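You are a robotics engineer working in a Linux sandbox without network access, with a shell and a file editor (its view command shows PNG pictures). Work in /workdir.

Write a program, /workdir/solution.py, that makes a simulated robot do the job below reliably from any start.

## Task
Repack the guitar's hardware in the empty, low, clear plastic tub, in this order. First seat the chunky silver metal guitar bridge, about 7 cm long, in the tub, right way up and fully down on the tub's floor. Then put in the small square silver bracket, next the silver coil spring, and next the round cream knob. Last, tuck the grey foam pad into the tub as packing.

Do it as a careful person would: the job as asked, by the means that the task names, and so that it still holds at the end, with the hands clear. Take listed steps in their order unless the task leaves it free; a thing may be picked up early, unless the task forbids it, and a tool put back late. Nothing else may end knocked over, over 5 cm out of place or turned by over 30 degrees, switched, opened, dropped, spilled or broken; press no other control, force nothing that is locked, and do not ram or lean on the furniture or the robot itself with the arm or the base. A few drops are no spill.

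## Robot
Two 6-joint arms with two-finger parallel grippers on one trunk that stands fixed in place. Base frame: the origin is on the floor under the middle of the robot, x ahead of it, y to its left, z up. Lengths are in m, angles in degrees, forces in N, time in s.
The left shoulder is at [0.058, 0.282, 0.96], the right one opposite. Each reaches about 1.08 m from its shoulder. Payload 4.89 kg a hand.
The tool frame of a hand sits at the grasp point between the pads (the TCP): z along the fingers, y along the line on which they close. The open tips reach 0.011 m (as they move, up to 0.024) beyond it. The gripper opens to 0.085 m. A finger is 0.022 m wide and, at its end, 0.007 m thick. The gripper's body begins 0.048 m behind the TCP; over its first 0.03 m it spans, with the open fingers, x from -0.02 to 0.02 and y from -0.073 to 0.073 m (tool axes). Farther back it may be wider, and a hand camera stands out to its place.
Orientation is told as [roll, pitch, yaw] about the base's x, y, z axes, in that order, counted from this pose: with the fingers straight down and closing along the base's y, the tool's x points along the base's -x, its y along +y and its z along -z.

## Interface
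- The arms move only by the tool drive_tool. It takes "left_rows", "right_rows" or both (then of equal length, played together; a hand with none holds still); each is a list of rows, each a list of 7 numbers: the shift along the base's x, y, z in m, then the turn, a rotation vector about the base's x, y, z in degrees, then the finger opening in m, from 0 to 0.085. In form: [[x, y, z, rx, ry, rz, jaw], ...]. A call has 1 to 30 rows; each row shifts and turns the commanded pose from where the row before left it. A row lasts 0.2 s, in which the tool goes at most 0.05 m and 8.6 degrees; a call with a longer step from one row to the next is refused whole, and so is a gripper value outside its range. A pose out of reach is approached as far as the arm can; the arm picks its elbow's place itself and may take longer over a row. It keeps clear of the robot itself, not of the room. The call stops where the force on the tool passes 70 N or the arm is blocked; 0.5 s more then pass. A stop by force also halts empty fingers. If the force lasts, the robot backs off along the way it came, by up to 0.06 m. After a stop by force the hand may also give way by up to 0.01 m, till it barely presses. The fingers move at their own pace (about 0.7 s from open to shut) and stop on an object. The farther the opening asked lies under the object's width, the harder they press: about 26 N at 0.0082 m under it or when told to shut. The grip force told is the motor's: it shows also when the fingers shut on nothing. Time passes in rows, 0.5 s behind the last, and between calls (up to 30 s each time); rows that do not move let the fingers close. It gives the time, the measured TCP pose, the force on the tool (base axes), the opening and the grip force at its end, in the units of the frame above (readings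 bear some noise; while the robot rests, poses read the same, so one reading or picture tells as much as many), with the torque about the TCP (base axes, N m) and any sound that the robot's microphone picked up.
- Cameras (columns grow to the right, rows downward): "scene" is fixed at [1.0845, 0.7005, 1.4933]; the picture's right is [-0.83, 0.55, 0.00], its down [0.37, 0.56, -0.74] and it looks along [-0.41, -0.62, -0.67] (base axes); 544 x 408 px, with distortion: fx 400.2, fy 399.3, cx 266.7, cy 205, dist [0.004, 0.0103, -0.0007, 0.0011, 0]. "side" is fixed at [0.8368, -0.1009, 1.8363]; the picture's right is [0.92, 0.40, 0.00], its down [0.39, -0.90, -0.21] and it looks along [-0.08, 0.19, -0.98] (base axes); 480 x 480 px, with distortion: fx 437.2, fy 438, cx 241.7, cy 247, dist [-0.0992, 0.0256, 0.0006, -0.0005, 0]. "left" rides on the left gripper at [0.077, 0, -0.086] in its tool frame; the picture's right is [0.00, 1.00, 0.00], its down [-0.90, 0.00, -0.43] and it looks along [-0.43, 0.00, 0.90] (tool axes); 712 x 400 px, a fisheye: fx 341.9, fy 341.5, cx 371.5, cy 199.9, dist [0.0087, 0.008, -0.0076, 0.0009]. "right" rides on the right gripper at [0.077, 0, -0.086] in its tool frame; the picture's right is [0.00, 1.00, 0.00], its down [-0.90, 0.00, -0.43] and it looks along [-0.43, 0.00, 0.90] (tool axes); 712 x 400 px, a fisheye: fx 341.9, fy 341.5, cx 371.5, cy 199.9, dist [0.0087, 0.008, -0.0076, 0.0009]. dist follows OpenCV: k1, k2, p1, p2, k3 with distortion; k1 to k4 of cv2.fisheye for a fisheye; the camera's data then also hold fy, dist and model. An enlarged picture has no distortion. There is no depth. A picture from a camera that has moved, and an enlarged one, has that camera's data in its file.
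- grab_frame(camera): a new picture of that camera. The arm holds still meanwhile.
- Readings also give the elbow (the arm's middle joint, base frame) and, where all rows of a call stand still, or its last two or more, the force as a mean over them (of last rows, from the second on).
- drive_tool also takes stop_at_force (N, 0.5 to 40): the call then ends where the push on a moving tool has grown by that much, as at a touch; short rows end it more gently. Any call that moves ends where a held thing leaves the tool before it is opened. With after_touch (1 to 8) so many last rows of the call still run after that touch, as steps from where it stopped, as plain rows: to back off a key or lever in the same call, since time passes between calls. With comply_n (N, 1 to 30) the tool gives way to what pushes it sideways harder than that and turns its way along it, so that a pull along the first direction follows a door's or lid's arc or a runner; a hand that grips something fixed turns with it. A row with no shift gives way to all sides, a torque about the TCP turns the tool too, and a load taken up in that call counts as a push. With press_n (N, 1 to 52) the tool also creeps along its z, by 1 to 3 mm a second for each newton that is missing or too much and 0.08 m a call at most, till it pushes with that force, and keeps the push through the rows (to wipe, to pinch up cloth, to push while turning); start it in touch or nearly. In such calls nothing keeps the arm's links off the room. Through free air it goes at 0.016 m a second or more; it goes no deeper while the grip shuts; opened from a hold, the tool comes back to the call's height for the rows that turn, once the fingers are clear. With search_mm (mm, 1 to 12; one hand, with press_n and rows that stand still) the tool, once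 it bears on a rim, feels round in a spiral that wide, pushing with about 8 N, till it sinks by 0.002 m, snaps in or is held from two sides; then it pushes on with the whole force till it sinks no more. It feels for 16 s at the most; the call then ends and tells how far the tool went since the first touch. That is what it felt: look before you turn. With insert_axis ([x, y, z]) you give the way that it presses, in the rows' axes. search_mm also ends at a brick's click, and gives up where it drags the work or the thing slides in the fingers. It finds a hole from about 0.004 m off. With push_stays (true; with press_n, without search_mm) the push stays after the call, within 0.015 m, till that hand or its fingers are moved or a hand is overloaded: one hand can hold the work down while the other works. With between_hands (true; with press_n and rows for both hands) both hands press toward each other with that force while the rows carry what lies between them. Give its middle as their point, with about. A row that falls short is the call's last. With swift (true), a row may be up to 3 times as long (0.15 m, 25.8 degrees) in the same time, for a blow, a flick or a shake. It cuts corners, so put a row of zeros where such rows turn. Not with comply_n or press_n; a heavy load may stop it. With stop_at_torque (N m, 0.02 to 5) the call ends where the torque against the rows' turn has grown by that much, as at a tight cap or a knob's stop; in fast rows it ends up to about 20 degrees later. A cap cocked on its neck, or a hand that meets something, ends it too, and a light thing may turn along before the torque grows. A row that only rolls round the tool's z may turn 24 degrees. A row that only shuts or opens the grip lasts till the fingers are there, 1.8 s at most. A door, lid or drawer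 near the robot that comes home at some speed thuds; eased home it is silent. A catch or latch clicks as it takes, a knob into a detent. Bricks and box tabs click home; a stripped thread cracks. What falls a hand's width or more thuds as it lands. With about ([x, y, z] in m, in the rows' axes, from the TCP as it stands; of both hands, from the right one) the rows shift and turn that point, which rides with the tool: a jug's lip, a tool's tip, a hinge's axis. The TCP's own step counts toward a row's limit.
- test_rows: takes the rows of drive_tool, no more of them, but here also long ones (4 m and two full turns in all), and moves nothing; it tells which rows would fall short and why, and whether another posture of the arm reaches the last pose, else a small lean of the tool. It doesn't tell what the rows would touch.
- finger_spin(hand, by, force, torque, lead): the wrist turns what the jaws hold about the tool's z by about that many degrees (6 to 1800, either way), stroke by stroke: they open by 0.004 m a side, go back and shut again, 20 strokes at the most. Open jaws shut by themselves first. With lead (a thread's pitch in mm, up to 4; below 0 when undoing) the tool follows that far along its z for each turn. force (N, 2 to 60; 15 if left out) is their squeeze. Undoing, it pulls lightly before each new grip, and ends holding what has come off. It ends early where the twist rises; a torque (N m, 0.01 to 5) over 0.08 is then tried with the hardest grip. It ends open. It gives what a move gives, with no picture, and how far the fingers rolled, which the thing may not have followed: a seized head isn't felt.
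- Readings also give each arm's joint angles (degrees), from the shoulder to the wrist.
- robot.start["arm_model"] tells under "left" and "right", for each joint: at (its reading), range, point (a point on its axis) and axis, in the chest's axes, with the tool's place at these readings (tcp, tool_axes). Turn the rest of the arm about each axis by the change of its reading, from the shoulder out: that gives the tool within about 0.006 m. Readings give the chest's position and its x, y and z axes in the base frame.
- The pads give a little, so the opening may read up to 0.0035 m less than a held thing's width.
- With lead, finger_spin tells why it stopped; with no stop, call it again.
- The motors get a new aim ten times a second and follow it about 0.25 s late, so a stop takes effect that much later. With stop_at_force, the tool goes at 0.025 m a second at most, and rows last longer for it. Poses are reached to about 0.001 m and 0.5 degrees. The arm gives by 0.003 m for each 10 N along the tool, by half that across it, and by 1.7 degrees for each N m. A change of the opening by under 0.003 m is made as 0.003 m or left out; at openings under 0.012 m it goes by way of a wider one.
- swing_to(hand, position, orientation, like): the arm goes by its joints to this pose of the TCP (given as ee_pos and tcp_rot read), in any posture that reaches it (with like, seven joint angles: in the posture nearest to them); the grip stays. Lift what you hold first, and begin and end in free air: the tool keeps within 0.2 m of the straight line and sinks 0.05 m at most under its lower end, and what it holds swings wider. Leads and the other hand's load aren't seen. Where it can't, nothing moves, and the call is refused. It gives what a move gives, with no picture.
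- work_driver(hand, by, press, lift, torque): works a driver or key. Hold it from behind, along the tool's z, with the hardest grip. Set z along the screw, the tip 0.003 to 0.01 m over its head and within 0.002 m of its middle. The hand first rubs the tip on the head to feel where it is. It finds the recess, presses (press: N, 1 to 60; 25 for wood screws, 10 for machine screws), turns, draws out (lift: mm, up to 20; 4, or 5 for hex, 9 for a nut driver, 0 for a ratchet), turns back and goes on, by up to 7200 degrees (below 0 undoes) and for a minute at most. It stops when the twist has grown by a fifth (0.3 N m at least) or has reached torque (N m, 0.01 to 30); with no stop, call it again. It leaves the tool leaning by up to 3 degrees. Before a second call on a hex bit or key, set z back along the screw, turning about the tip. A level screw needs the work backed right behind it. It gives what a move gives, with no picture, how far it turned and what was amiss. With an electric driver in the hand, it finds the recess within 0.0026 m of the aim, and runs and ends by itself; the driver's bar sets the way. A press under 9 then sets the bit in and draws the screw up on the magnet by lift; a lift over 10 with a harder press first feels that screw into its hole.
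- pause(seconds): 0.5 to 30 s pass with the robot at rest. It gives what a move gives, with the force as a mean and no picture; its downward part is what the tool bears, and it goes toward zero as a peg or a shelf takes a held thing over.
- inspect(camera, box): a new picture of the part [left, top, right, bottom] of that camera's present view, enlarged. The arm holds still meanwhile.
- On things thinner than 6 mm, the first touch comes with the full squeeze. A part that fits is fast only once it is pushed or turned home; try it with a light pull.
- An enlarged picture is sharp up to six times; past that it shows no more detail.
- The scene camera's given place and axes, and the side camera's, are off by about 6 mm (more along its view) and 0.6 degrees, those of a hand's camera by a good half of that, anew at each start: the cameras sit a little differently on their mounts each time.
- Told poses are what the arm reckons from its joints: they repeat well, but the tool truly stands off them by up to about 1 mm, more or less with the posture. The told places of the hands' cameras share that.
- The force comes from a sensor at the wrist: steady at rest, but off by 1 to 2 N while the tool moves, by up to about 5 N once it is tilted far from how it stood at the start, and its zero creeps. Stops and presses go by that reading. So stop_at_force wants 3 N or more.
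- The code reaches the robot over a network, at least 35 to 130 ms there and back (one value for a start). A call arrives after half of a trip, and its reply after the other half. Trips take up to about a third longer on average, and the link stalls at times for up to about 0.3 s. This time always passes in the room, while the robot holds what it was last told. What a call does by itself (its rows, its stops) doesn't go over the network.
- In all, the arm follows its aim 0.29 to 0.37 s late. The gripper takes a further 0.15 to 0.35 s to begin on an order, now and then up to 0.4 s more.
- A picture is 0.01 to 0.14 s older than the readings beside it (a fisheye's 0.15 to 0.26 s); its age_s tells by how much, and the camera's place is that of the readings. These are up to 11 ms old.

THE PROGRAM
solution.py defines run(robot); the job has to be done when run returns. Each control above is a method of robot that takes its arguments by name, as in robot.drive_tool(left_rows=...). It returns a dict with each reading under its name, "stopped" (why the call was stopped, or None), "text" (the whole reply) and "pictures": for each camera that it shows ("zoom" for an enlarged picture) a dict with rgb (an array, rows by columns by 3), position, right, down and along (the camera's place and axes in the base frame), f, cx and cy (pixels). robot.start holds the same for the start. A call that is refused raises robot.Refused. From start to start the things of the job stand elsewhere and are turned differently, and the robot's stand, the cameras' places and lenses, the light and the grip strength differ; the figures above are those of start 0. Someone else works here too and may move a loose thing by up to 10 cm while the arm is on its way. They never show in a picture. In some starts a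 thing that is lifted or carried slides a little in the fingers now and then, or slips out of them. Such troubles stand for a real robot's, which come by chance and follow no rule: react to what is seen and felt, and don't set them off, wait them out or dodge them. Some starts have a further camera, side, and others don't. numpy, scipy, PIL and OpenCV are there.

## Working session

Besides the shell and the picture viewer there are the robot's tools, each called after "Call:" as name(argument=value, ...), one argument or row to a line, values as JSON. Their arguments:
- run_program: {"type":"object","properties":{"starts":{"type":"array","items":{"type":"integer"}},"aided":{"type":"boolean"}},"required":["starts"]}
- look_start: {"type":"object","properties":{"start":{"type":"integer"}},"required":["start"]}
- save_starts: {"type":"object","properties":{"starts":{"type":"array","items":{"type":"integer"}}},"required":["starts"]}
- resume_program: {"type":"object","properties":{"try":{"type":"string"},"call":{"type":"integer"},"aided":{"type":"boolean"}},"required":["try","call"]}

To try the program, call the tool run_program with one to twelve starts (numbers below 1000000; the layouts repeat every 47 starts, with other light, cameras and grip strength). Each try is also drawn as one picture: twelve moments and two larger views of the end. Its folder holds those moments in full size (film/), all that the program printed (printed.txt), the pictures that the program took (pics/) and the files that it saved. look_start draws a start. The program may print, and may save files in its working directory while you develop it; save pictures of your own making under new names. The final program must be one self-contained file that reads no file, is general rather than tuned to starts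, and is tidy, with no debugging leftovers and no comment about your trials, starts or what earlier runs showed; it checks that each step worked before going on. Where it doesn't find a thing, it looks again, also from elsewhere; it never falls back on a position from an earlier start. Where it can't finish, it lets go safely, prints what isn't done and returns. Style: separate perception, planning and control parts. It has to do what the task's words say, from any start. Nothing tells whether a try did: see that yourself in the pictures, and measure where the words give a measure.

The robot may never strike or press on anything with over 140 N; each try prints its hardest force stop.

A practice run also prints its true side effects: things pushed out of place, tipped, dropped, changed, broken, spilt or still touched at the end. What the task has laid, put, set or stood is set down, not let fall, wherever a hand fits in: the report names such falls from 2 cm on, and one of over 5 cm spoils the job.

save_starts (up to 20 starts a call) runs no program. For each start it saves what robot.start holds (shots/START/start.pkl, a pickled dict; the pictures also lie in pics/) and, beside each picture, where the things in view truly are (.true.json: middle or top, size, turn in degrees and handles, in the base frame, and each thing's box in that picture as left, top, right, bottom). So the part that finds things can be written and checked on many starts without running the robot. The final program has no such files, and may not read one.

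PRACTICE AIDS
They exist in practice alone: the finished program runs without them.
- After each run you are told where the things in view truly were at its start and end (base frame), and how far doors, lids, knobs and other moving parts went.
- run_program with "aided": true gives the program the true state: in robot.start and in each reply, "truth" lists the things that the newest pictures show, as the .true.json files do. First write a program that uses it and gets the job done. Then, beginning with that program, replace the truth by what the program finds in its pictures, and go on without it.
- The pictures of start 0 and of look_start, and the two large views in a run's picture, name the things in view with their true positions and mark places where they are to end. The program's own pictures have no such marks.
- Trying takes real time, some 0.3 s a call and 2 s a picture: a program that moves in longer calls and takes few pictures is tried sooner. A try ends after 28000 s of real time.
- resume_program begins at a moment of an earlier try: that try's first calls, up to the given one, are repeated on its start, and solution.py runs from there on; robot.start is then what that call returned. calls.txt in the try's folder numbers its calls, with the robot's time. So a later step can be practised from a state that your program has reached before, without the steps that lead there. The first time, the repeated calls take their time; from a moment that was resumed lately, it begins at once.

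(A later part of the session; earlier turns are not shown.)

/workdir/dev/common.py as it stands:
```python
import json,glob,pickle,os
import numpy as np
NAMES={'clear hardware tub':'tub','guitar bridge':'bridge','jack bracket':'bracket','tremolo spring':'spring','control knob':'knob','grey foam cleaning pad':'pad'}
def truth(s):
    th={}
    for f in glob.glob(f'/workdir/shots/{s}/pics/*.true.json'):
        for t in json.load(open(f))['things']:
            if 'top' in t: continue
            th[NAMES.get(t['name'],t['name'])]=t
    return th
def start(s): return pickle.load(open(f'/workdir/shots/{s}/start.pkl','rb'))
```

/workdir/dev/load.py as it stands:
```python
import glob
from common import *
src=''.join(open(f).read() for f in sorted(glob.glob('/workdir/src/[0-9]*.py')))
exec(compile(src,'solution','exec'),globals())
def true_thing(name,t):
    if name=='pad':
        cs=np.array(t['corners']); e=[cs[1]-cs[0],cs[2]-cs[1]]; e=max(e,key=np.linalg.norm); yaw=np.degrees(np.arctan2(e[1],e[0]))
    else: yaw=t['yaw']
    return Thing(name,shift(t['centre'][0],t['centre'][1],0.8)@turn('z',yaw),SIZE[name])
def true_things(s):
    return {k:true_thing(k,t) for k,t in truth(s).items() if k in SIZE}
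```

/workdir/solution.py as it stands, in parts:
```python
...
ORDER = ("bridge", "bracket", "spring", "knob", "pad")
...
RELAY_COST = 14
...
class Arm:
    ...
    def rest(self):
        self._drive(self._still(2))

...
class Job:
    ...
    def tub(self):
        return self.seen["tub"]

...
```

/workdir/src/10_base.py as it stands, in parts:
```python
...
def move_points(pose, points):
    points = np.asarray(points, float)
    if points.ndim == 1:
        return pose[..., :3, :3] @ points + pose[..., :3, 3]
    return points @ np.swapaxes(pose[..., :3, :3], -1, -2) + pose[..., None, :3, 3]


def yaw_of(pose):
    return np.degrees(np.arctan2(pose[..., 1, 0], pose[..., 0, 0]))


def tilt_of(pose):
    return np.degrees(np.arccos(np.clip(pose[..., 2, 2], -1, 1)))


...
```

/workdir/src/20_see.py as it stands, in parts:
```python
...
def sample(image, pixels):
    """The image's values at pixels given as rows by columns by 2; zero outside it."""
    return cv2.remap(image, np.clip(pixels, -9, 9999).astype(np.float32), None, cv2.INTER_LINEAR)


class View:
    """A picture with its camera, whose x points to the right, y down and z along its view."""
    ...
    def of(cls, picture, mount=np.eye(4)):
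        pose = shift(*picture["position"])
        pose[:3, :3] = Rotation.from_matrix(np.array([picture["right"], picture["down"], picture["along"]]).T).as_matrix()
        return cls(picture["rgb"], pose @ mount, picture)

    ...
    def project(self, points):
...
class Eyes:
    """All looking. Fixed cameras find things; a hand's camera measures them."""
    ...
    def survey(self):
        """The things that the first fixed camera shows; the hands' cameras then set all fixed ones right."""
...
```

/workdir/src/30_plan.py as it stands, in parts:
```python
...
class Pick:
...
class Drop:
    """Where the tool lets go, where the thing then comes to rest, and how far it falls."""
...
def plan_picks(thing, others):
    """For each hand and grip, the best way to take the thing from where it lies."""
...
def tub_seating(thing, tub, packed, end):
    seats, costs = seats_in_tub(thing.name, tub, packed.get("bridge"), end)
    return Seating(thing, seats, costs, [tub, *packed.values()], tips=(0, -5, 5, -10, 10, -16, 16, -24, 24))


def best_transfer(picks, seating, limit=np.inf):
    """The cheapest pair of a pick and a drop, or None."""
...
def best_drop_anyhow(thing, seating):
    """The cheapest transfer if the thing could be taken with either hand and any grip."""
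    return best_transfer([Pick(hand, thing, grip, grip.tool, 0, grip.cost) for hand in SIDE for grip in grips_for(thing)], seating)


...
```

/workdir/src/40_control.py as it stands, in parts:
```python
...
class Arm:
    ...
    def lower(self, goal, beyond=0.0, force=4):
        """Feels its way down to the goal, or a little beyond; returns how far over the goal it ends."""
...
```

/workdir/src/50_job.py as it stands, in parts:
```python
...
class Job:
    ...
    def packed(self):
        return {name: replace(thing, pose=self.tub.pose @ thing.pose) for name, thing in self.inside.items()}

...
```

View /workdir/start0/pics/000_side.png

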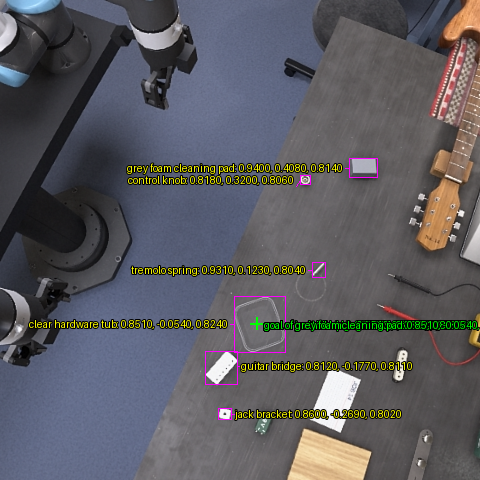

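```bash
cd /workdir/dev && cat > plantest.py <<'EOF'
from load import *
import time,sys
for s in map(int,sys.argv[1:]):
    T=true_things(s); tub=T['tub']; packed={}; end=1; t0=time.time(); o=f'{s:2d}'
    for n in ORDER:
        if n=='bracket':
            c={e:best_drop_anyhow(T['knob'],tub_seating(T['knob'],tub,packed,e)).cost for e in (1,-1)}; end=min(c,key=c.get)
        se=tub_seating(T[n],tub,packed,end)
        free=best_drop_anyhow(T[n],se)
        picks=plan_picks(T[n],[t for k,t in T.items() if k!=n and k not in packed])
        d=best_transfer(picks,se,free.cost+RELAY_COST); tr=d or free; p,dr,c=tr.pick,tr.drop,tr.cost
        ref=packed['bridge'].pose if packed else tub.pose
        loc=np.linalg.inv(ref)@dr.rest
        tip=tilt_of(dr.tool@np.linalg.inv(p.grip.tool))
        lean=180-tilt_of(p.grip.tool)
        o+=f"|{n[:3]} {'' if d else '*'}{p.hand[0]} w{p.grip.width*1e3:.0f} a{lean:.0f} b{tip:.0f} ({loc[0,3]*1e3:.0f},{loc[1,3]*1e3:.0f}) f{dr.fall*1e3:.0f} c{c:.0f}"
        packed[n]=replace(T[n],pose=dr.rest)
    print(o,f'{time.time()-t0:.0f}s',flush=True)
EOF
(OMP_NUM_THREADS=1 python3 plantest.py $(seq 0 23) > /tmp/p1.txt 2>&1 &
OMP_NUM_THREADS=1 python3 plantest.py $(seq 24 46) > /tmp/p2.txt 2>&1; wait); cat /tmp/p1.txt /tmp/p2.txt
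```

```text
 0|bri r w34 a5 b0 (0,0) f0 c3|bra r w21 a0 b0 (-27,-2) f0 c2|spr l w40 a15 b0 (0,-23) f11 c12|kno l w24 a5 b0 (-29,-2) f4 c4|pad l w39 a15 b0 (12,-4) f11 c6 5s
 1|bri r w34 a0 b0 (0,0) f0 c2|bra r w21 a0 b0 (27,-2) f7 c3|spr r w40 a25 b0 (0,23) f16 c15|kno r w24 a25 b0 (31,-2) f6 c6|pad r w60 a40 b0 (-12,-4) f15 c18 5s
 2|bri *l w34 a10 b0 (0,0) f0 c3|bra l w21 a0 b0 (-27,-2) f0 c3|spr l w40 a15 b0 (-0,23) f16 c18|kno l w24 a5 b0 (-29,-2) f4 c4|pad l w39 a15 b0 (12,-4) f11 c6 5s
 3|bri r w34 a0 b0 (-0,0) f0 c3|bra r w21 a0 b0 (27,-2) f7 c3|spr r w40 a20 b0 (0,-23) f10 c13|kno r w24 a25 b0 (31,-2) f6 c6|pad r w39 a35 b0 (-12,-4) f7 c8 5s
 4|bri r w34 a0 b0 (0,0) f0 c2|bra r w21 a0 b0 (-27,-2) f7 c3|spr r w40 a15 b0 (0,23) f16 c13|kno r w24 a35 b0 (-31,-2) f8 c8|pad r w39 a5 b0 (12,-4) f11 c5 5s
 5|bri r w34 a0 b0 (0,0) f0 c3|bra r w21 a20 b0 (27,-7) f0 c6|spr r w40 a5 b0 (0,-21) f15 c12|kno r w24 a35 b0 (31,-2) f9 c8|pad l w39 a40 b5 (-12,-4) f6 c11 5s
 6|bri l w34 a25 b0 (-0,0) f1 c10|bra l w21 a20 b0 (20,-7) f0 c8|spr l w40 a20 b0 (-0,23) f16 c15|kno l w24 a30 b0 (31,-2) f9 c8|pad l w39 a35 b0 (-12,-4) f11 c9 6s
 7|bri r w34 a10 b0 (0,0) f0 c3|bra l w24 a30 b0 (-27,-2) f7 c8|spr *r w40 a15 b0 (-0,-23) f11 c11|kno r w24 a25 b0 (-31,-2) f7 c6|pad r w39 a15 b0 (12,-4) f11 c6 5s
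 8|bri r w34 a15 b0 (0,0) f0 c6|bra r w21 a0 b5 (-27,-7) f1 c6|spr r w40 a20 b0 (0,23) f15 c12|kno r w24 a30 b0 (-31,-2) f6 c8|pad l w39 a35 b10 (12,-4) f5 c10 6s
 9|bri r w34 a5 b0 (-0,0) f0 c3|bra r w21 a0 b0 (-27,-2) f0 c2|spr l w40 a10 b0 (-0,-21) f13 c11|kno r w24 a0 b0 (-29,-2) f5 c4|pad l w39 a5 b0 (12,-4) f11 c5 6s
10|bri r w34 a0 b0 (-0,0) f0 c3|bra r w21 a0 b0 (27,-2) f7 c3|spr r w40 a0 b0 (0,-21) f16 c13|kno l w24 a0 b0 (29,-2) f5 c4|pad l w39 a10 b0 (-12,-4) f11 c5 6s
11|bri r w34 a15 b0 (0,0) f0 c5|bra r w21 a10 b0 (-27,-7) f0 c4|spr r w8 a35 b0 (12,-3) f0 c23|kno r w24 a10 b0 (-29,-2) f4 c5|pad *r w39 a25 b0 (12,-4) f10 c7 5s
12|bri r w34 a0 b0 (-0,0) f0 c3|bra r w21 a20 b0 (27,-2) f0 c6|spr r w8 a35 b0 (-12,-3) f0 c23|kno r w24 a0 b0 (29,-2) f5 c4|pad r w39 a10 b0 (-12,-4) f12 c6 5s
13|bri l w34 a0 b0 (0,0) f0 c2|bra l w21 a0 b0 (-27,-2) f7 c3|spr l w40 a15 b0 (0,-23) f11 c11|kno l w24 a0 b0 (-29,-2) f5 c4|pad l w39 a15 b0 (12,-4) f11 c6 5s
14|bri l w34 a25 b0 (0,0) f2 c6|bra r w21 a25 b0 (-10,-7) f0 c9|spr l w40 a20 b10 (0,-23) f17 c19|kno l w24 a20 b0 (-29,-2) f4 c6|pad l w39 a30 b0 (12,-4) f10 c7 5s
15|bri r w34 a20 b0 (0,0) f0 c5|bra r w21 a0 b0 (27,-2) f0 c2|spr r w40 a15 b0 (-0,-23) f11 c13|kno r w24 a25 b0 (29,-2) f5 c7|pad l w39 a30 b0 (-12,-4) f12 c8 5s
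16|bri l w34 a10 b0 (0,0) f0 c3|bra l w21 a0 b0 (27,-7) f0 c3|spr l w40 a10 b0 (0,-21) f13 c11|kno l w24 a5 b0 (29,-2) f4 c4|pad l w39 a10 b0 (-12,-4) f12 c6 5s
17|bri r w34 a25 b0 (0,0) f2 c8|bra r w21 a20 b0 (27,-7) f0 c6|spr r w8 a25 b5 (12,9) f7 c23|kno r w24 a20 b0 (31,-2) f8 c6|pad r w39 a30 b0 (-12,-4) f8 c8 5s
18|bri l w34 a30 b0 (0,0) f4 c10|bra l w21 a0 b0 (-27,-2) f0 c2|spr l w40 a0 b0 (0,-21) f16 c10|kno l w24 a0 b0 (-29,-2) f5 c4|pad l w39 a5 b0 (12,-4) f10 c6 5s
19|bri r w34 a5 b0 (0,0) f0 c3|bra r w21 a0 b0 (-27,-7) f0 c3|spr r w40 a10 b0 (-0,-21) f13 c11|kno r w24 a5 b0 (-29,-2) f4 c4|pad r w39 a10 b0 (12,-4) f12 c6 5s
20|bri r w34 a15 b0 (0,0) f0 c5|bra l w21 a30 b0 (27,-7) f0 c8|spr l w40 a0 b0 (0,-21) f16 c10|kno l w24 a5 b0 (29,-2) f4 c4|pad l w39 a0 b0 (-12,-4) f11 c5 5s
21|bri l w34 a10 b0 (0,0) f0 c3|bra r w21 a10 b0 (10,-7) f0 c6|spr r w40 a40 b0 (0,-21) f14 c19|kno l w24 a5 b0 (29,-2) f4 c4|pad l w39 a5 b0 (-12,-4) f12 c6 5s
22|bri l w34 a25 b0 (0,0) f2 c7|bra l w21 a20 b0 (27,-7) f0 c5|spr l w8 a25 b0 (12,9) f7 c21|kno l w24 a20 b0 (31,-2) f8 c6|pad l w39 a30 b0 (-12,-4) f10 c7 5s
23|bri r w34 a0 b0 (0,0) f0 c3|bra r w21 a0 b0 (-27,-2) f0 c2|spr l w40 a0 b0 (0,-21) f16 c10|kno l w24 a0 b0 (-29,-2) f5 c4|pad l w39 a0 b0 (12,-4) f11 c5 6s
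24|bri r w34 a15 b0 (0,0) f0 c7|bra r w21 a5 b5 (27,-2) f1 c6|spr l w8 a30 b10 (12,-21) f16 c15|kno l w24 a5 b0 (29,-2) f4 c6|pad l w39 a10 b0 (-12,-4) f8 c6 6s
25|bri r w34 a20 b0 (0,0) f0 c5|bra r w21 a20 b0 (27,-7) f0 c6|spr l w40 a20 b0 (0,-23) f12 c13|kno l w24 a20 b0 (29,-2) f4 c6|pad l w39 a30 b0 (-12,-4) f11 c8 5s
26|bri r w34 a10 b0 (-0,0) f0 c3|bra r w21 a5 b0 (-24,-7) f0 c4|spr r w40 a25 b0 (0,-23) f14 c15|kno l w24 a5 b0 (-29,-2) f4 c4|pad r w39 a15 b0 (12,-4) f11 c6 5s
27|bri *r w34 a15 b0 (0,0) f0 c4|bra r w21 a10 b0 (-27,-7) f0 c4|spr l w40 a15 b0 (0,23) f16 c13|kno r w24 a5 b0 (-29,-2) f4 c4|pad l w39 a25 b5 (12,-4) f6 c8 5s
28|bri l w34 a5 b0 (0,0) f0 c3|bra l w21 a0 b0 (-27,-2) f0 c2|spr l w40 a0 b0 (0,-21) f16 c10|kno l w24 a5 b0 (-29,-2) f4 c4|pad l w39 a0 b0 (12,-4) f11 c5 5s
29|bri r w34 a0 b0 (-0,0) f0 c2|bra r w21 a15 b0 (-27,-7) f0 c6|spr *r w40 a0 b0 (0,-21) f16 c10|kno l w24 a15 b0 (-29,-2) f4 c5|pad l w39 a10 b0 (12,-4) f10 c5 5s
30|bri r w34 a0 b0 (0,0) f0 c3|bra l w21 a0 b0 (27,-2) f0 c2|spr l w8 a5 b0 (-12,-3) f1 c18|kno l w24 a5 b0 (29,-2) f5 c4|pad l w39 a10 b0 (-12,-4) f9 c6 5s
31|bri r w34 a20 b0 (0,0) f0 c5|bra r w21 a15 b0 (27,-7) f0 c5|spr *r w40 a10 b0 (0,-21) f13 c11|kno r w24 a20 b0 (29,-2) f4 c6|pad r w39 a25 b0 (-12,-4) f12 c8 5s
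32|bri r w34 a0 b0 (0,0) f0 c2|bra r w24 a10 b0 (-27,-2) f7 c5|spr l w40 a25 b0 (0,23) f16 c14|kno l w24 a0 b0 (-29,-2) f5 c4|pad l w39 a0 b0 (12,-4) f11 c5 5s
33|bri r w34 a0 b0 (0,0) f0 c3|bra r w21 a0 b0 (-27,-2) f7 c3|spr r w40 a0 b0 (0,-21) f16 c11|kno r w24 a20 b0 (-29,-2) f5 c6|pad l w39 a25 b0 (12,-4) f12 c7 5s
34|bri r w2 a35 b16 (0,0) f3 c31|bra r w21 a30 b0 (20,-7) f0 c9|spr r w8 a20 b24 (12,9) f9 c25|kno r w24 a40 b0 (26,-2) f12 c14|pad *r w39 a40 b0 (-9,-4) f12 c13 5s
35|bri r w34 a15 b0 (-0,-0) f1 c10|bra l w24 a35 b0 (27,-7) f6 c11|spr r w8 a25 b10 (12,-23) f15 c13|kno l w24 a35 b0 (31,-8) f13 c10|pad *r w39 a25 b0 (-12,-4) f12 c8 5s
36|bri r w34 a25 b0 (0,0) f2 c7|bra r w21 a20 b0 (27,-7) f0 c6|spr l w40 a15 b0 (0,-23) f12 c11|kno l w24 a35 b0 (31,-2) f7 c9|pad r w39 a30 b0 (-12,-4) f7 c8 6s
37|bri r w34 a10 b0 (-0,0) f0 c4|bra r w21 a0 b0 (27,-2) f7 c3|spr r w40 a20 b0 (-0,-21) f11 c13|kno r w24 a0 b0 (29,-2) f5 c4|pad l w60 a15 b0 (-12,-4) f15 c14 6s
38|bri *l w34 a20 b0 (0,0) f0 c5|bra l w24 a15 b0 (-27,-2) f7 c6|spr r w40 a25 b0 (0,-23) f14 c15|kno l w24 a15 b0 (-29,-2) f4 c5|pad l w39 a25 b0 (12,-4) f10 c7 6s
39|bri r w34 a0 b0 (0,-0) f0 c3|bra r w21 a0 b0 (27,-2) f0 c2|spr r w8 a20 b16 (0,-21) f17 c18|kno r w24 a0 b0 (29,-2) f5 c4|pad r w39 a0 b0 (-12,-4) f12 c5 5s
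40|bri l w34 a35 b0 (0,0) f6 c12|bra r w21 a35 b0 (27,-2) f7 c10|spr l w8 a30 b0 (12,9) f7 c22|kno l w24 a25 b0 (31,-2) f8 c6|pad l w39 a35 b0 (-12,-4) f8 c8 5s
41|bri r w34 a20 b0 (0,-0) f0 c6|bra l w21 a25 b0 (-10,-2) f0 c9|spr l w40 a20 b0 (0,23) f16 c14|kno l w24 a30 b0 (-31,-2) f15 c10|pad l w39 a35 b10 (12,-4) f6 c13 5s
42|bri r w34 a0 b0 (0,0) f0 c3|bra r w24 a5 b0 (-27,-2) f5 c4|spr l w40 a0 b0 (0,-21) f16 c10|kno r w24 a5 b0 (-29,-2) f4 c4|pad l w39 a5 b0 (12,-4) f11 c5 5s
43|bri r w34 a20 b0 (-0,-0) f0 c4|bra r w21 a15 b0 (-27,-7) f0 c5|spr r w8 a35 b16 (0,-21) f17 c20|kno r w24 a15 b0 (-29,-2) f4 c5|pad *r w39 a25 b0 (12,-4) f9 c7 5s
44|bri r w34 a0 b0 (0,0) f0 c2|bra r w21 a0 b0 (-27,-2) f0 c2|spr l w40 a5 b0 (0,-21) f16 c11|kno r w24 a0 b0 (-29,-2) f5 c4|pad r w39 a5 b0 (12,-4) f11 c5 5s
45|bri l w34 a0 b0 (0,-0) f0 c2|bra l w21 a0 b0 (-27,-2) f7 c3|spr l w40 a5 b0 (0,-21) f14 c10|kno l w24 a0 b0 (-29,-2) f5 c3|pad l w39 a0 b0 (12,-4) f11 c5 5s
46|bri r w34 a20 b0 (0,0) f0 c6|bra r w21 a15 b0 (-27,-7) f0 c5|spr r w40 a15 b0 (-0,-23) f12 c11|kno r w24 a30 b0 (-31,-2) f6 c7|pad r w39 a30 b0 (12,-4) f11 c8 5s
```

```bash
cd /workdir && ls runs; ls runs/009_start14 runs/009_start14/pics | head -40; cat runs/009_start14/calls.txt | head -12; cat dev/aided_eyes.py; cat runs/009_start14/pics/00[12]*.json | head -c 2500
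```

```text
004_start0
005_start0
006_start0
007_start0
008_start0
008_start1
009_start14
009_start17
009_start34
009_start40
009_start41
009_start6
runs/009_start14:
calls.txt
film
film.png
log.pkl
pics
printed.txt
solution.py
trace.txt

runs/009_start14/pics:
000_left.json
000_left.png
000_right.json
000_right.png
000_scene.json
000_scene.png
000_side.json
000_side.png
001_zoom.json
001_zoom.png
002_zoom.json
002_zoom.png
003_zoom.json
003_zoom.png
004_zoom.json
004_zoom.png
005_zoom.json
005_zoom.png
006_zoom.json
006_zoom.png
010_zoom.json
010_zoom.png
013_zoom.json
013_zoom.png
021_scene.json
021_scene.png
022_zoom.json
022_zoom.png
026_zoom.json
1 0.1 s inspect
2 0.2 s inspect
3 0.3 s inspect
4 0.4 s inspect
5 0.5 s inspect
6 0.6 s inspect
7 5.8 s drive_tool
8 10.8 s drive_tool
9 10.9 s inspect
10 12.8 s drive_tool
11 12.9 s inspect
12 16.7 s drive_tool


import pickle
NAMES={'clear hardware tub':'tub','guitar bridge':'bridge','jack bracket':'bracket','tremolo spring':'spring','control knob':'knob','grey foam cleaning pad':'pad'}
def _proj(pic,P):
    q=(np.atleast_2d(P)-pic['position'])@np.array([pic['right'],pic['down'],pic['along']]).T
    K=np.array([[pic['f'],0,pic['cx']],[0,pic.get('fy',pic['f']),pic['cy']],[0,0,1.]])
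    if pic.get('model')=='fisheye': return cv2.fisheye.projectPoints(q[None].copy(),np.zeros(3),np.zeros(3),K,np.array(pic['dist'],float))[0][0]
    return cv2.projectPoints(q.copy(),np.zeros(3),np.zeros(3),K,np.array(pic.get('dist',np.zeros(5)),float))[0][:,0]
class Bare:
    def __init__(s,ps): s.x=min(p[0] for p in ps)
    def room_at(s,x,y): return x-s.x+0.04
class Eyes:
    def __init__(s,robot):
        s.robot=robot; s.cal=set(); s.log=[]; s.T={}; s.note(robot.start); s.ps=[t.place for t in s.T.values()]; s.prev={}
    def note(s,r):
        s.raw={}
        for t in r.get('truth',[]):
            n=NAMES.get(t['name'])
            if n and 'centre' in t:
                if n=='pad':
                    cs=np.array(t['corners']); e=max([cs[1]-cs[0],cs[2]-cs[1]],key=np.linalg.norm); yaw=np.degrees(np.arctan2(e[1],e[0]))
                else: yaw=t['yaw']
                c=t['centre']; z=c[2]-SIZE[n][2]/2; z=BENCH_Z if z<0.8016 else z
                s.T[n]=Thing(n,shift(c[0],c[1],z)@turn('z',yaw),SIZE[n]); s.raw[n]=t
    def keep(s,kind,name,cam,r,arm=None):
        s.note(r); p=dict(list(r['pictures'].values())[0]); p['rgb']=cv2.imencode('.png',p['rgb'])[1]
        s.log.append(dict(kind=kind,name=name,cam=cam,pic=p,truth=dict(s.raw),tool=arm and arm.pose,width=arm and arm.width,held=arm and arm.held and arm.held.name,grip=arm and arm.held and arm.grip.tool))
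        pickle.dump(s.log,open('log.pkl','wb'))
    def zoom(s,cam,P,rad,arm=None):
        pic=dict(s.robot.start['pictures'][cam])
        if arm:
            T=arm.pose; pic['position']=move_points(T,[0.077,0,-0.086])
            for k,v in (('right',[0,1,0]),('down',[-.9017,0,-.4324]),('along',[-.4324,0,.9017])): pic[k]=T[:3,:3]@v
        u=_proj(pic,P)[0]; r=rad*pic['f']/np.linalg.norm(P-pic['position']); H,W=pic['rgb'].shape[:2]
        box=[int(np.clip(v,0,m-1)) for v,m in zip((u[0]-r,u[1]-r,u[0]+r,u[1]+r),(W,H,W,H))]
        return s.robot.inspect(camera=cam,box=box)
    def find(s,name):
        if s.prev.get(name): s.keep('base',name,'scene',s.robot.grab_frame(camera='scene'))
        s.prev[name]=1
        try: s.keep('far',name,'scene',s.zoom('scene',s.T[name].middle,0.085))
        except s.robot.Refused as e: print('refused',e)
        return s.T[name]
    def is_calibrated(s,h): return h in s.cal
    def calibrate(s,arm):
        if arm.hand not in s.cal:
            s.cal.add(arm.hand); s.keep('fingers',None,arm.hand,s.zoom(arm.hand,move_points(arm.pose,[0,0,0]),0.055,arm),arm)
    def look_closely(s,arm,thing,take=True):
        if take: s.keep('close',thing.name,arm.hand,s.zoom(arm.hand,thing.middle,thing.size[0]/2+0.03,arm),arm)
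        t=s.T[thing.name]
        if not take: print('  truth',s.raw.get(thing.name))
        if t.name not in ('bridge','tub') and take:
            q=360 if t.name=='knob' else 180
            d=(yaw_of(t.pose)-yaw_of(thing.pose)+q/2)%q-q/2
            t=replace(t,pose=shift(*t.place)@turn('z',yaw_of(thing.pose)+(d if q==180 else 0)))
        return t
    def bare_bench(s,things): return Bare(s.ps)
{"position": [1.2958, 0.405, 1.5354], "right": [-0.4972, 0.8676, 0.0], "down": [0.5852, 0.3353, -0.7383], "along": [-0.6406, -0.3671, -0.6744], "f": 2098.0, "cx": 690.9, "cy": -276.2, "age_s": 0.045}{"position": [1.2958, 0.405, 1.5354], "right": [-0.4972, 0.8676, 0.0], "down": [0.5852, 0.3353, -0.7383], "along": [-0.6406, -0.3671, -0.6744], "f": 2455.5, "cx": 694.9, "cy": 53.9, "age_s": 0.031}
```

```bash
cd /workdir && cat > dev/spy.py <<'EOF'


import pickle, contextlib, time, traceback
_NAMES={'clear hardware tub':'tub','guitar bridge':'bridge','jack bracket':'bracket','tremolo spring':'spring','control knob':'knob','grey foam cleaning pad':'pad'}
class _Spy:
    def __init__(s,r):
        s.r,s.start,s.Refused,s.n,s.log,s.T,s.t=r,r.start,r.Refused,0,[],{},0; s.note(r.start); _Spy.me=s
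    def note(s,rep):
        s.t=rep.get('time',s.t)
        for t in rep.get('truth',[]):
            n=_NAMES.get(t['name'])
            if n and 'centre' in t: s.T[n]={**t,'n':s.n}
    def __getattr__(s,name):
        def call(**kw):
            s.n+=1; rep=getattr(s.r,name)(**kw); s.note(rep)
            s.log.append(dict(n=s.n,name=name,kw=kw,rep={k:v for k,v in rep.items() if k not in('pictures',)}))
            if name=='drive_tool':
                h='left' if 'left_rows' in kw else 'right'; R=np.array(kw[h+'_rows'])
                snd=[l for l in rep['text'].split('\n') if 'sound' in l.lower() or 'thud' in l.lower()]
                print(f"      #{s.n} t{s.t:.0f} {h[0]} {len(R)}r d{np.round(R[:,:3].sum(0)*1e3).astype(int)} j{R[-1,6]*1e3:.0f}{' F%g'%kw['stop_at_force'] if 'stop_at_force' in kw else ''} -> {np.round(np.array(rep[h+'_ee_pos'])*1e3,1)} w{rep[h+'_grip_width']*1e3:.1f} g{rep[h+'_finger_force']} f{rep[h+'_contact_force']} {rep['stopped'] or ''} {snd or ''}")
            else: print(f"      #{s.n} t{s.t:.0f} {name} {kw}")
            return rep
        return call
def _s(o):
    if isinstance(o,Thing):
        t=_Spy.me.T.get(o.name); e=''
        if t: e=f" [err {np.round((o.middle-t['centre'])*1e3,1)} yaw {(yaw_of(o.pose)-t.get('yaw',0)+90)%180-90:.1f} @{t['n']}]"
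        return f"{o.name}{np.round(o.place*1e3,1)} y{yaw_of(o.pose):.0f} t{tilt_of(o.pose):.1f} s{o.score:.2f}{e}"
    if isinstance(o,Pick): return f"Pick({o.hand} {_s(o.thing)} w{o.grip.width*1e3:.0f} lean{180-tilt_of(o.tool):.0f} c{o.cost:.0f})"
    if isinstance(o,Drop): return f"Drop(at {np.round(o.rest[:3,3]*1e3)} y{yaw_of(o.rest):.0f} fall{o.fall*1e3:.0f} c{o.cost:.0f})"
    if isinstance(o,Arm): return o.hand
    if isinstance(o,tuple): return '('+', '.join(map(_s,o))+')'
    if isinstance(o,dict): return '\n    '+'\n    '.join(map(_s,o.values()))
    if isinstance(o,(str,bool,np.bool_)) or o is None: return str(o)
    if isinstance(o,float): return f'{o:.4f}'
    return '.'
def _trace(cls,name,before=True,after=False):
    f=cls[name] if isinstance(cls,dict) else getattr(cls,name)
    def g(*a,**k):
        args=', '.join(x for x in map(_s,a) if x!='.')
        if before: print(f"{name}({args})")
        r=f(*a,**k)
        if after: print(f"  {name} -> {_s(r)}")
        return r
    if isinstance(cls,dict): cls[name]=g
    else: setattr(cls,name,g)
for _n in ('search','account_for','take','set_down','relay','put_aside','put_in','pack','note_packed','withdraw','tuck','right_up'):
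    if hasattr(Job,_n): _trace(Job,_n)
for _n in ('survey','look_closely','_search'): _trace(Eyes,_n,False,True)
for _n in ('lower','close_on','let_go'): _trace(Arm,_n,False,True)
for _n in ('bridge_in_tub',): _trace(globals(),_n,False,True)
_run = run
def run(robot):
    t=time.time(); spy=_Spy(robot)
    with open('trace.txt','w') as f, contextlib.redirect_stdout(f):
        try: _run(spy)
        except Exception: print(traceback.format_exc()); print('CRASH')
    pickle.dump(spy.log,open('log.pkl','wb'))
    L=open('trace.txt').read().split('\n')
    print(' | '.join(l[:70] for l in L if l.split(':')[0] in ORDER or l.startswith(('All','Stopped','CRASH'))),f'real {time.time()-t:.0f} sim {spy.t:.0f}')
EOF
cat > dev/build.sh <<'EOF'
#!/bin/bash
cd /workdir
cat src/10_base.py src/20_see.py src/30_plan.py src/40_control.py src/50_job.py $([ "$1" = spy ] && echo dev/spy.py) > solution.py
python3 -c "import solution" && rm -rf __pycache__ && wc -l solution.py
EOF
chmod +x dev/build.sh; dev/build.sh spy
cat > dev/survey.py <<'EOF'
from vw import *
import sys,time
class Fake:
    def __init__(s,st): s.start=st; s.n=0
    def grab_frame(s,camera): return {'pictures':{camera:s.start['pictures'][camera]}}
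    def inspect(s,camera,box):
        s.n+=1; p=s.start['pictures'][camera]; l,t,r,b=box; k=4
        v=View.of(p); f=p['f']*k; cx=(p['cx']-l)*k; cy=(p['cy']-t)*k
        u,w=np.meshgrid(np.arange((r-l)*k),np.arange((b-t)*k)); P=np.stack([(u-cx)/f,(w-cy)/f,u*0+1.],-1)
        rgb=sample(v.rgb,v.project(move_points(v.pose,P)))
        return {'pictures':{'zoom':{**{q:p[q] for q in('position','right','down','along')},'f':f,'cx':cx,'cy':cy,'rgb':rgb}}}
for s in map(int,sys.argv[1:]):
    t0=time.time(); r=Fake(start(s)); e=Eyes(r); th=e.survey(); T=true_things(s)
    print(s,e.fixed[0],r.n,' '.join(f"{n[:3]} {np.linalg.norm(t.place-T[n].place)*1e3:.0f}/{t.score:.2f}" if t.score else f'{n[:3]} ----' for n,t in th.items()),[np.round(e.mounts[c][:3,3]*1e3) for c in e.fixed],f'{time.time()-t0:.0f}s',flush=True)
EOF
cd dev; (OMP_NUM_THREADS=1 python3 survey.py $(seq 0 14) > /tmp/p1.txt 2>&1 &
OMP_NUM_THREADS=1 python3 survey.py $(seq 15 29) > /tmp/p2.txt 2>&1; wait); cat /tmp/p1.txt /tmp/p2.txt
```

```text
1366 solution.py
0 side 11 tub ---- bri ---- bra ---- spr 5/0.86 kno ---- pad 4/0.89 [array([-12.,  -3.,   1.]), array([-5., -5.,  6.])] 10s
1 side 11 tub ---- bri ---- bra ---- spr 1/0.83 kno ---- pad 1/0.86 [array([ 1., -2.,  1.]), array([-11.,   7., -10.])] 9s
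2 side 10 tub ---- bri ---- bra ---- spr 6/0.85 kno ---- pad 7/0.89 [array([ 3., -5.,  1.]), array([-4., -4.,  4.])] 11s
3 side 10 tub ---- bri ---- bra ---- spr 3/0.86 kno ---- pad 2/0.90 [array([-3.,  3., -1.]), array([-11.,  23., -21.])] 9s
4 side 10 tub ---- bri ---- bra ---- spr 3/0.85 kno ---- pad 4/0.77 [array([ 3.,  6., -2.]), array([ 7., -3.,  3.])] 9s
5 side 10 tub ---- bri ---- bra ---- spr 5/0.83 kno ---- pad 3/0.86 [array([ 1., -3.,  1.]), array([-4., -3.,  4.])] 9s
6 side 10 tub ---- bri ---- bra ---- spr 1/0.83 kno ---- pad 3/0.91 [array([-2.,  4., -1.]), array([ 8., -8., 14.])] 9s
7 side 10 tub ---- bri ---- bra ---- spr 3/0.86 kno ---- pad 3/0.82 [array([ 1.,  6., -2.]), array([ 3., -6.,  6.])] 10s
8 side 10 tub ---- bri ---- bra ---- spr 4/0.87 kno ---- pad 4/0.89 [array([-3.,  5., -2.]), array([ 9., -7.,  5.])] 9s
9 side 10 tub ---- bri ---- bra ---- spr 4/0.90 kno ---- pad 5/0.92 [array([-0., -4.,  1.]), array([-6.,  2., -2.])] 9s
10 side 8 tub ---- bri ---- bra ---- spr 1/0.86 kno ---- pad 2/0.93 [array([ 8.,  0., -0.]), array([ 6., -9., 11.])] 11s
11 side 10 tub ---- bri ---- bra ---- spr 11/0.84 kno ---- pad 11/0.85 [array([-4., -4.,  1.]), array([-7.,  5., -6.])] 10s
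12 side 9 tub ---- bri ---- bra ---- spr 0/0.84 kno ---- pad 2/0.79 [array([ 8., -1.,  0.]), array([-8., -3.,  3.])] 12s
13 side 10 tub ---- bri ---- bra ---- spr 4/0.86 kno ---- pad 4/0.90 [array([-0.,  2., -0.]), array([-2., -6.,  8.])] 8s
14 side 11 tub ---- bri ---- bra ---- spr 3/0.88 kno ---- pad 2/0.90 [array([10.,  7., -1.]), array([-1.,  3., -4.])] 8s
15 side 10 tub ---- bri ---- bra ---- spr 5/0.90 kno ---- pad 3/0.90 [array([ 6., -2.,  0.]), array([  7.,  10., -10.])] 8s
16 side 13 tub ---- bri ---- bra ---- spr 1/0.89 kno ---- pad ---- [array([-8.,  6., -2.]), array([-0.,  2., -2.])] 9s
17 side 10 tub ---- bri ---- bra ---- spr 3/0.88 kno ---- pad 2/0.92 [array([ 9., -5.,  1.]), array([-7., -2.,  2.])] 13s
18 side 10 tub ---- bri ---- bra ---- spr 1/0.89 kno ---- pad 2/0.87 [array([-1.,  0., -0.]), array([-3.,  0., -0.])] 11s
19 side 8 tub ---- bri ---- bra ---- spr 4/0.88 kno ---- pad 5/0.93 [array([ 4., -0.,  0.]), array([-11.,  -3.,   5.])] 13s
20 side 10 tub ---- bri ---- bra ---- spr 1/0.90 kno ---- pad 1/0.91 [array([-2., -1.,  0.]), array([ 9.,  8., -8.])] 9s
21 side 10 tub ---- bri ---- bra ---- spr 4/0.84 kno ---- pad 6/0.89 [array([ 2., -1.,  0.]), array([ 8., -8.,  7.])] 7s
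22 side 10 tub ---- bri ---- bra ---- spr 5/0.79 kno ---- pad 5/0.89 [array([-2., -1.,  0.]), array([-1.,  0., -0.])] 10s
23 side 10 tub ---- bri ---- bra ---- spr 3/0.85 kno ---- pad 2/0.88 [array([-1., -0.,  0.]), array([-14.,  -1.,   1.])] 10s
24 side 11 tub ---- bri ---- bra ---- spr 4/0.85 kno ---- pad 3/0.82 [array([-3.,  8., -2.]), array([ 3., -2.,  2.])] 9s
25 side 8 tub ---- bri ---- bra ---- spr 3/0.80 kno ---- pad 4/0.86 [array([-2., -1.,  0.]), array([11.,  7., -7.])] 11s
26 side 11 tub ---- bri ---- bra ---- spr 5/0.83 kno ---- pad 5/0.93 [array([ -2., -11.,   4.]), array([ 5., -6.,  7.])] 11s
27 side 10 tub ---- bri ---- bra ---- spr 6/0.82 kno ---- pad 7/0.89 [array([-2., -4.,  0.]), array([-3., -2.,  2.])] 8s
28 side 10 tub ---- bri ---- bra ---- spr 29/0.85 kno ---- pad 27/0.78 [array([  5., -24.,   6.]), array([-10.,  -6.,   7.])] 9s
29 side 10 tub ---- bri ---- bra ---- spr 2/0.90 kno ---- pad 3/0.92 [array([ 3.,  1., -0.]), array([ 0., -8.,  6.])] 10s
```

Call:
run_program(
  starts=[0,2,3,11],
  aided=true,
)

```text
start 0: the program ran to its end; ended at 213 s after 101 calls; force stops 0; side effects: none; picture: runs/010_start0/film.png
truly, at the start (base frame, m): guitar bridge middle [0.812, -0.177, 0.811], turned 72.0 degrees; clear hardware tub top [0.851, -0.054, 0.803], turned -44.0 degrees; jack bracket middle [0.86, -0.269, 0.802], turned 10.0 degrees; clear hardware tub middle [0.851, -0.054, 0.824], turned -48.0 degrees; tremolo spring middle [0.931, 0.123, 0.804], turned 69.0 degrees; control knob middle [0.818, 0.32, 0.806], turned -96.0 degrees; grey foam cleaning pad middle [0.94, 0.408, 0.814]
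truly, at the end (base frame, m): guitar bridge middle [0.853, -0.051, 0.815], turned -44.0 degrees; clear hardware tub top [0.851, -0.054, 0.803], turned -44.0 degrees; jack bracket middle [0.866, -0.075, 0.818], turned -44.0 degrees; clear hardware tub middle [0.851, -0.054, 0.824], turned -48.0 degrees; tremolo spring middle [0.831, -0.072, 0.808], turned 134.0 degrees; control knob middle [0.87, -0.077, 0.825], turned -148.0 degrees; grey foam cleaning pad middle [0.838, -0.047, 0.832]
truly, parts that move: ink pad lid turns from 0 (shut) to 115 (open) degrees: -0 at the start, -0 to -0 on the way, -0 at the end; third tuning peg turns from 0 (shut) to 360 (open) degrees: 0 at the start, 0 to 0 on the way, 0 at the end; control plate tone knob turns from 0 (shut) to 300 (open) degrees: 0 at the start, 0 to 0 on the way, 0 at the end; third string post turns from 0 (shut) to 360 (open) degrees: 0 at the start, 0 to 0 on the way, 0 at the end; second tuning peg turns from 0 (shut) to 360 (open) degrees: 0 at the start, 0 to 0 on the way, 0 at the end; second string post turns from 0 (shut) to 360 (open) degrees: 0 at the start, 0 to 0 on the way, 0 at the end; sixth string post turns from 0 (shut) to 360 (open) degrees: -0 at the start, -0 to -0 on the way, -0 at the end; first tuning peg turns from 0 (shut) to 360 (open) degrees: 0 at the start, 0 to 0 on the way, 0 at the end
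All five things are in the tub. real 335 sim 213

start 2: the program ran to its end; ended at 18 s after 8 calls; force stops 0; side effects: none; picture: runs/010_start2/film.png
truly, at the start (base frame, m): guitar bridge middle [1.034, -0.05, 0.811], turned 138.0 degrees; clear hardware tub top [0.94, 0.162, 0.803], turned -178.0 degrees; jack bracket middle [0.794, 0.032, 0.802], turned 15.0 degrees; clear hardware tub middle [0.94, 0.162, 0.824], turned 178.0 degrees; tremolo spring middle [0.958, 0.246, 0.804], turned 42.0 degrees; control knob middle [0.953, 0.399, 0.806], turned 173.0 degrees; grey foam cleaning pad middle [0.93, 0.337, 0.814]
truly, at the end (base frame, m): guitar bridge middle [1.034, -0.05, 0.811], turned 138.0 degrees; clear hardware tub top [0.94, 0.162, 0.803], turned -178.0 degrees; jack bracket middle [0.794, 0.032, 0.802], turned 15.0 degrees; clear hardware tub middle [0.94, 0.162, 0.824], turned 178.0 degrees; tremolo spring middle [0.958, 0.246, 0.804], turned 42.0 degrees; control knob middle [0.953, 0.399, 0.806], turned 173.0 degrees; grey foam cleaning pad middle [0.93, 0.337, 0.814]
Stopped, as the bridge is out of reach. Not packed: bridge, bracket, s real 38 sim 18

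start 3: the program ran to its end; ended at 202 s after 101 calls; force stops 0; side effects: none; picture: runs/010_start3/film.png
truly, at the start (base frame, m): guitar bridge middle [0.944, -0.426, 0.811], turned 83.0 degrees; clear hardware tub top [0.899, -0.209, 0.803], turned 35.0 degrees; jack bracket middle [0.806, -0.086, 0.802], turned -78.0 degrees; clear hardware tub middle [0.899, -0.209, 0.824], turned 31.0 degrees; tremolo spring middle [0.954, -0.008, 0.804], turned 99.0 degrees; control knob middle [0.935, 0.052, 0.806], turned 38.0 degrees; grey foam cleaning pad middle [0.89, 0.132, 0.814]
truly, at the end (base frame, m): guitar bridge middle [0.898, -0.212, 0.815], turned -146.0 degrees; clear hardware tub top [0.898, -0.209, 0.803], turned 35.0 degrees; jack bracket middle [0.873, -0.225, 0.818], turned -148.0 degrees; clear hardware tub middle [0.898, -0.209, 0.824], turned 31.0 degrees; tremolo spring middle [0.885, -0.188, 0.808], turned 31.0 degrees; control knob middle [0.87, -0.225, 0.825], turned 45.0 degrees; grey foam cleaning pad middle [0.906, -0.199, 0.832]; nine volt battery middle [0.865, -0.449, 0.808], turned -90.0 degrees
truly, parts that move: ink pad lid turns from 0 (shut) to 115 (open) degrees: -0 at the start, -0 to -0 on the way, -0 at the end; third tuning peg turns from 0 (shut) to 360 (open) degrees: 0 at the start, 0 to 0 on the way, 0 at the end; third string post turns from 0 (shut) to 360 (open) degrees: 0 at the start, 0 to 0 on the way, 0 at the end; control plate tone knob turns from 0 (shut) to 300 (open) degrees: 0 at the start, 0 to 0 on the way, 0 at the end; second tuning peg turns from 0 (shut) to 360 (open) degrees: 0 at the start, 0 to 0 on the way, 0 at the end; second string post turns from 0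 (shut) to 360 (open) degrees: 0 at the start, 0 to 0 on the way, 0 at the end; first tuning peg turns from 0 (shut) to 360 (open) degrees: 0 at the start, 0 to 0 on the way, 0 at the end; sixth tuning peg turns from 0 (shut) to 360 (open) degrees: -0 at the start, -0 to -0 on the way, -0 at the end
bridge: the bridge lies elsewhere than planned | All five things are in the tub. real 322 sim 202

start 11: the program ran to its end; ended at 298 s after 171 calls; force stops 0; side effects: none; picture: runs/010_start11/film.png
truly, at the start (base frame, m): guitar bridge middle [0.802, -0.179, 0.811], turned 53.0 degrees; clear hardware tub top [0.948, -0.154, 0.803], turned 140.0 degrees; jack bracket middle [0.769, -0.001, 0.802], turned -2.0 degrees; clear hardware tub middle [0.948, -0.154, 0.824], turned 136.0 degrees; tremolo spring middle [0.939, 0.078, 0.804], turned -5.0 degrees; control knob middle [0.888, -0.248, 0.806], turned -87.0 degrees; grey foam cleaning pad middle [0.876, 0.248, 0.814]; nine volt battery middle [0.865, -0.448, 0.808], turned -90.0 degrees; rubber stamp middle [1.05, -0.46, 0.839], turned -90.0 degrees
truly, at the end (base frame, m): guitar bridge middle [0.95, -0.152, 0.815], turned -48.0 degrees; clear hardware tub top [0.948, -0.154, 0.803], turned 140.0 degrees; jack bracket middle [0.927, -0.136, 0.818], turned -47.0 degrees; clear hardware tub middle [0.948, -0.154, 0.824], turned 136.0 degrees; control knob middle [0.925, -0.129, 0.829], turned -136.0 degrees; grey foam cleaning pad middle [0.948, -0.156, 0.839]; nine volt battery middle [0.865, -0.448, 0.808], turned -90.0 degrees
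truly, parts that move: ink pad lid turns from 0 (shut) to 115 (open) degrees: -0 at the start, -0 to -0 on the way, -0 at the end; control plate tone knob turns from 0 (shut) to 300 (open) degrees: 0 at the start, 0 to 0 on the way, 0 at the end; control plate volume knob turns from 0 (shut) to 300 (open) degrees: 0 at the start, 0 to 0 on the way, 0 at the end; third tuning peg turns from 0 (shut) to 360 (open) degrees: 0 at the start, 0 to 0 on the way, 0 at the end; second tuning peg turns from 0 (shut) to 360 (open) degrees: 0 at the start, 0 to 0 on the way, 0 at the end; first tuning peg turns from 0 (shut) to 360 (open) degrees: 0 at the start, 0 to 0 on the way, 0 at the end; sixth tuning peg turns from 0 (shut) to 360 (open) degrees: -0 at the start, -0 to -0 on the way, -0 at the end; fifth tuning peg turns from 0 (shut) to 360 (open) degrees: -0 at the start, -0 to -0 on the way, -0 at the end
pad: the pad is not where it was | pad: the pad lies elsewhere than planned | pad: the pad is not where it was | pad: the pad lies elsewhere than planned | pad: the pad is not where it was | pad: the pad lies elsewhere than planned | pad: the pad is not where it was | pad: the pad lies elsewhere than planned | pad: the pad is not where it was | Stopped, as the pad did not go in after many tries. Not packed: pad. real 493 sim 298
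```

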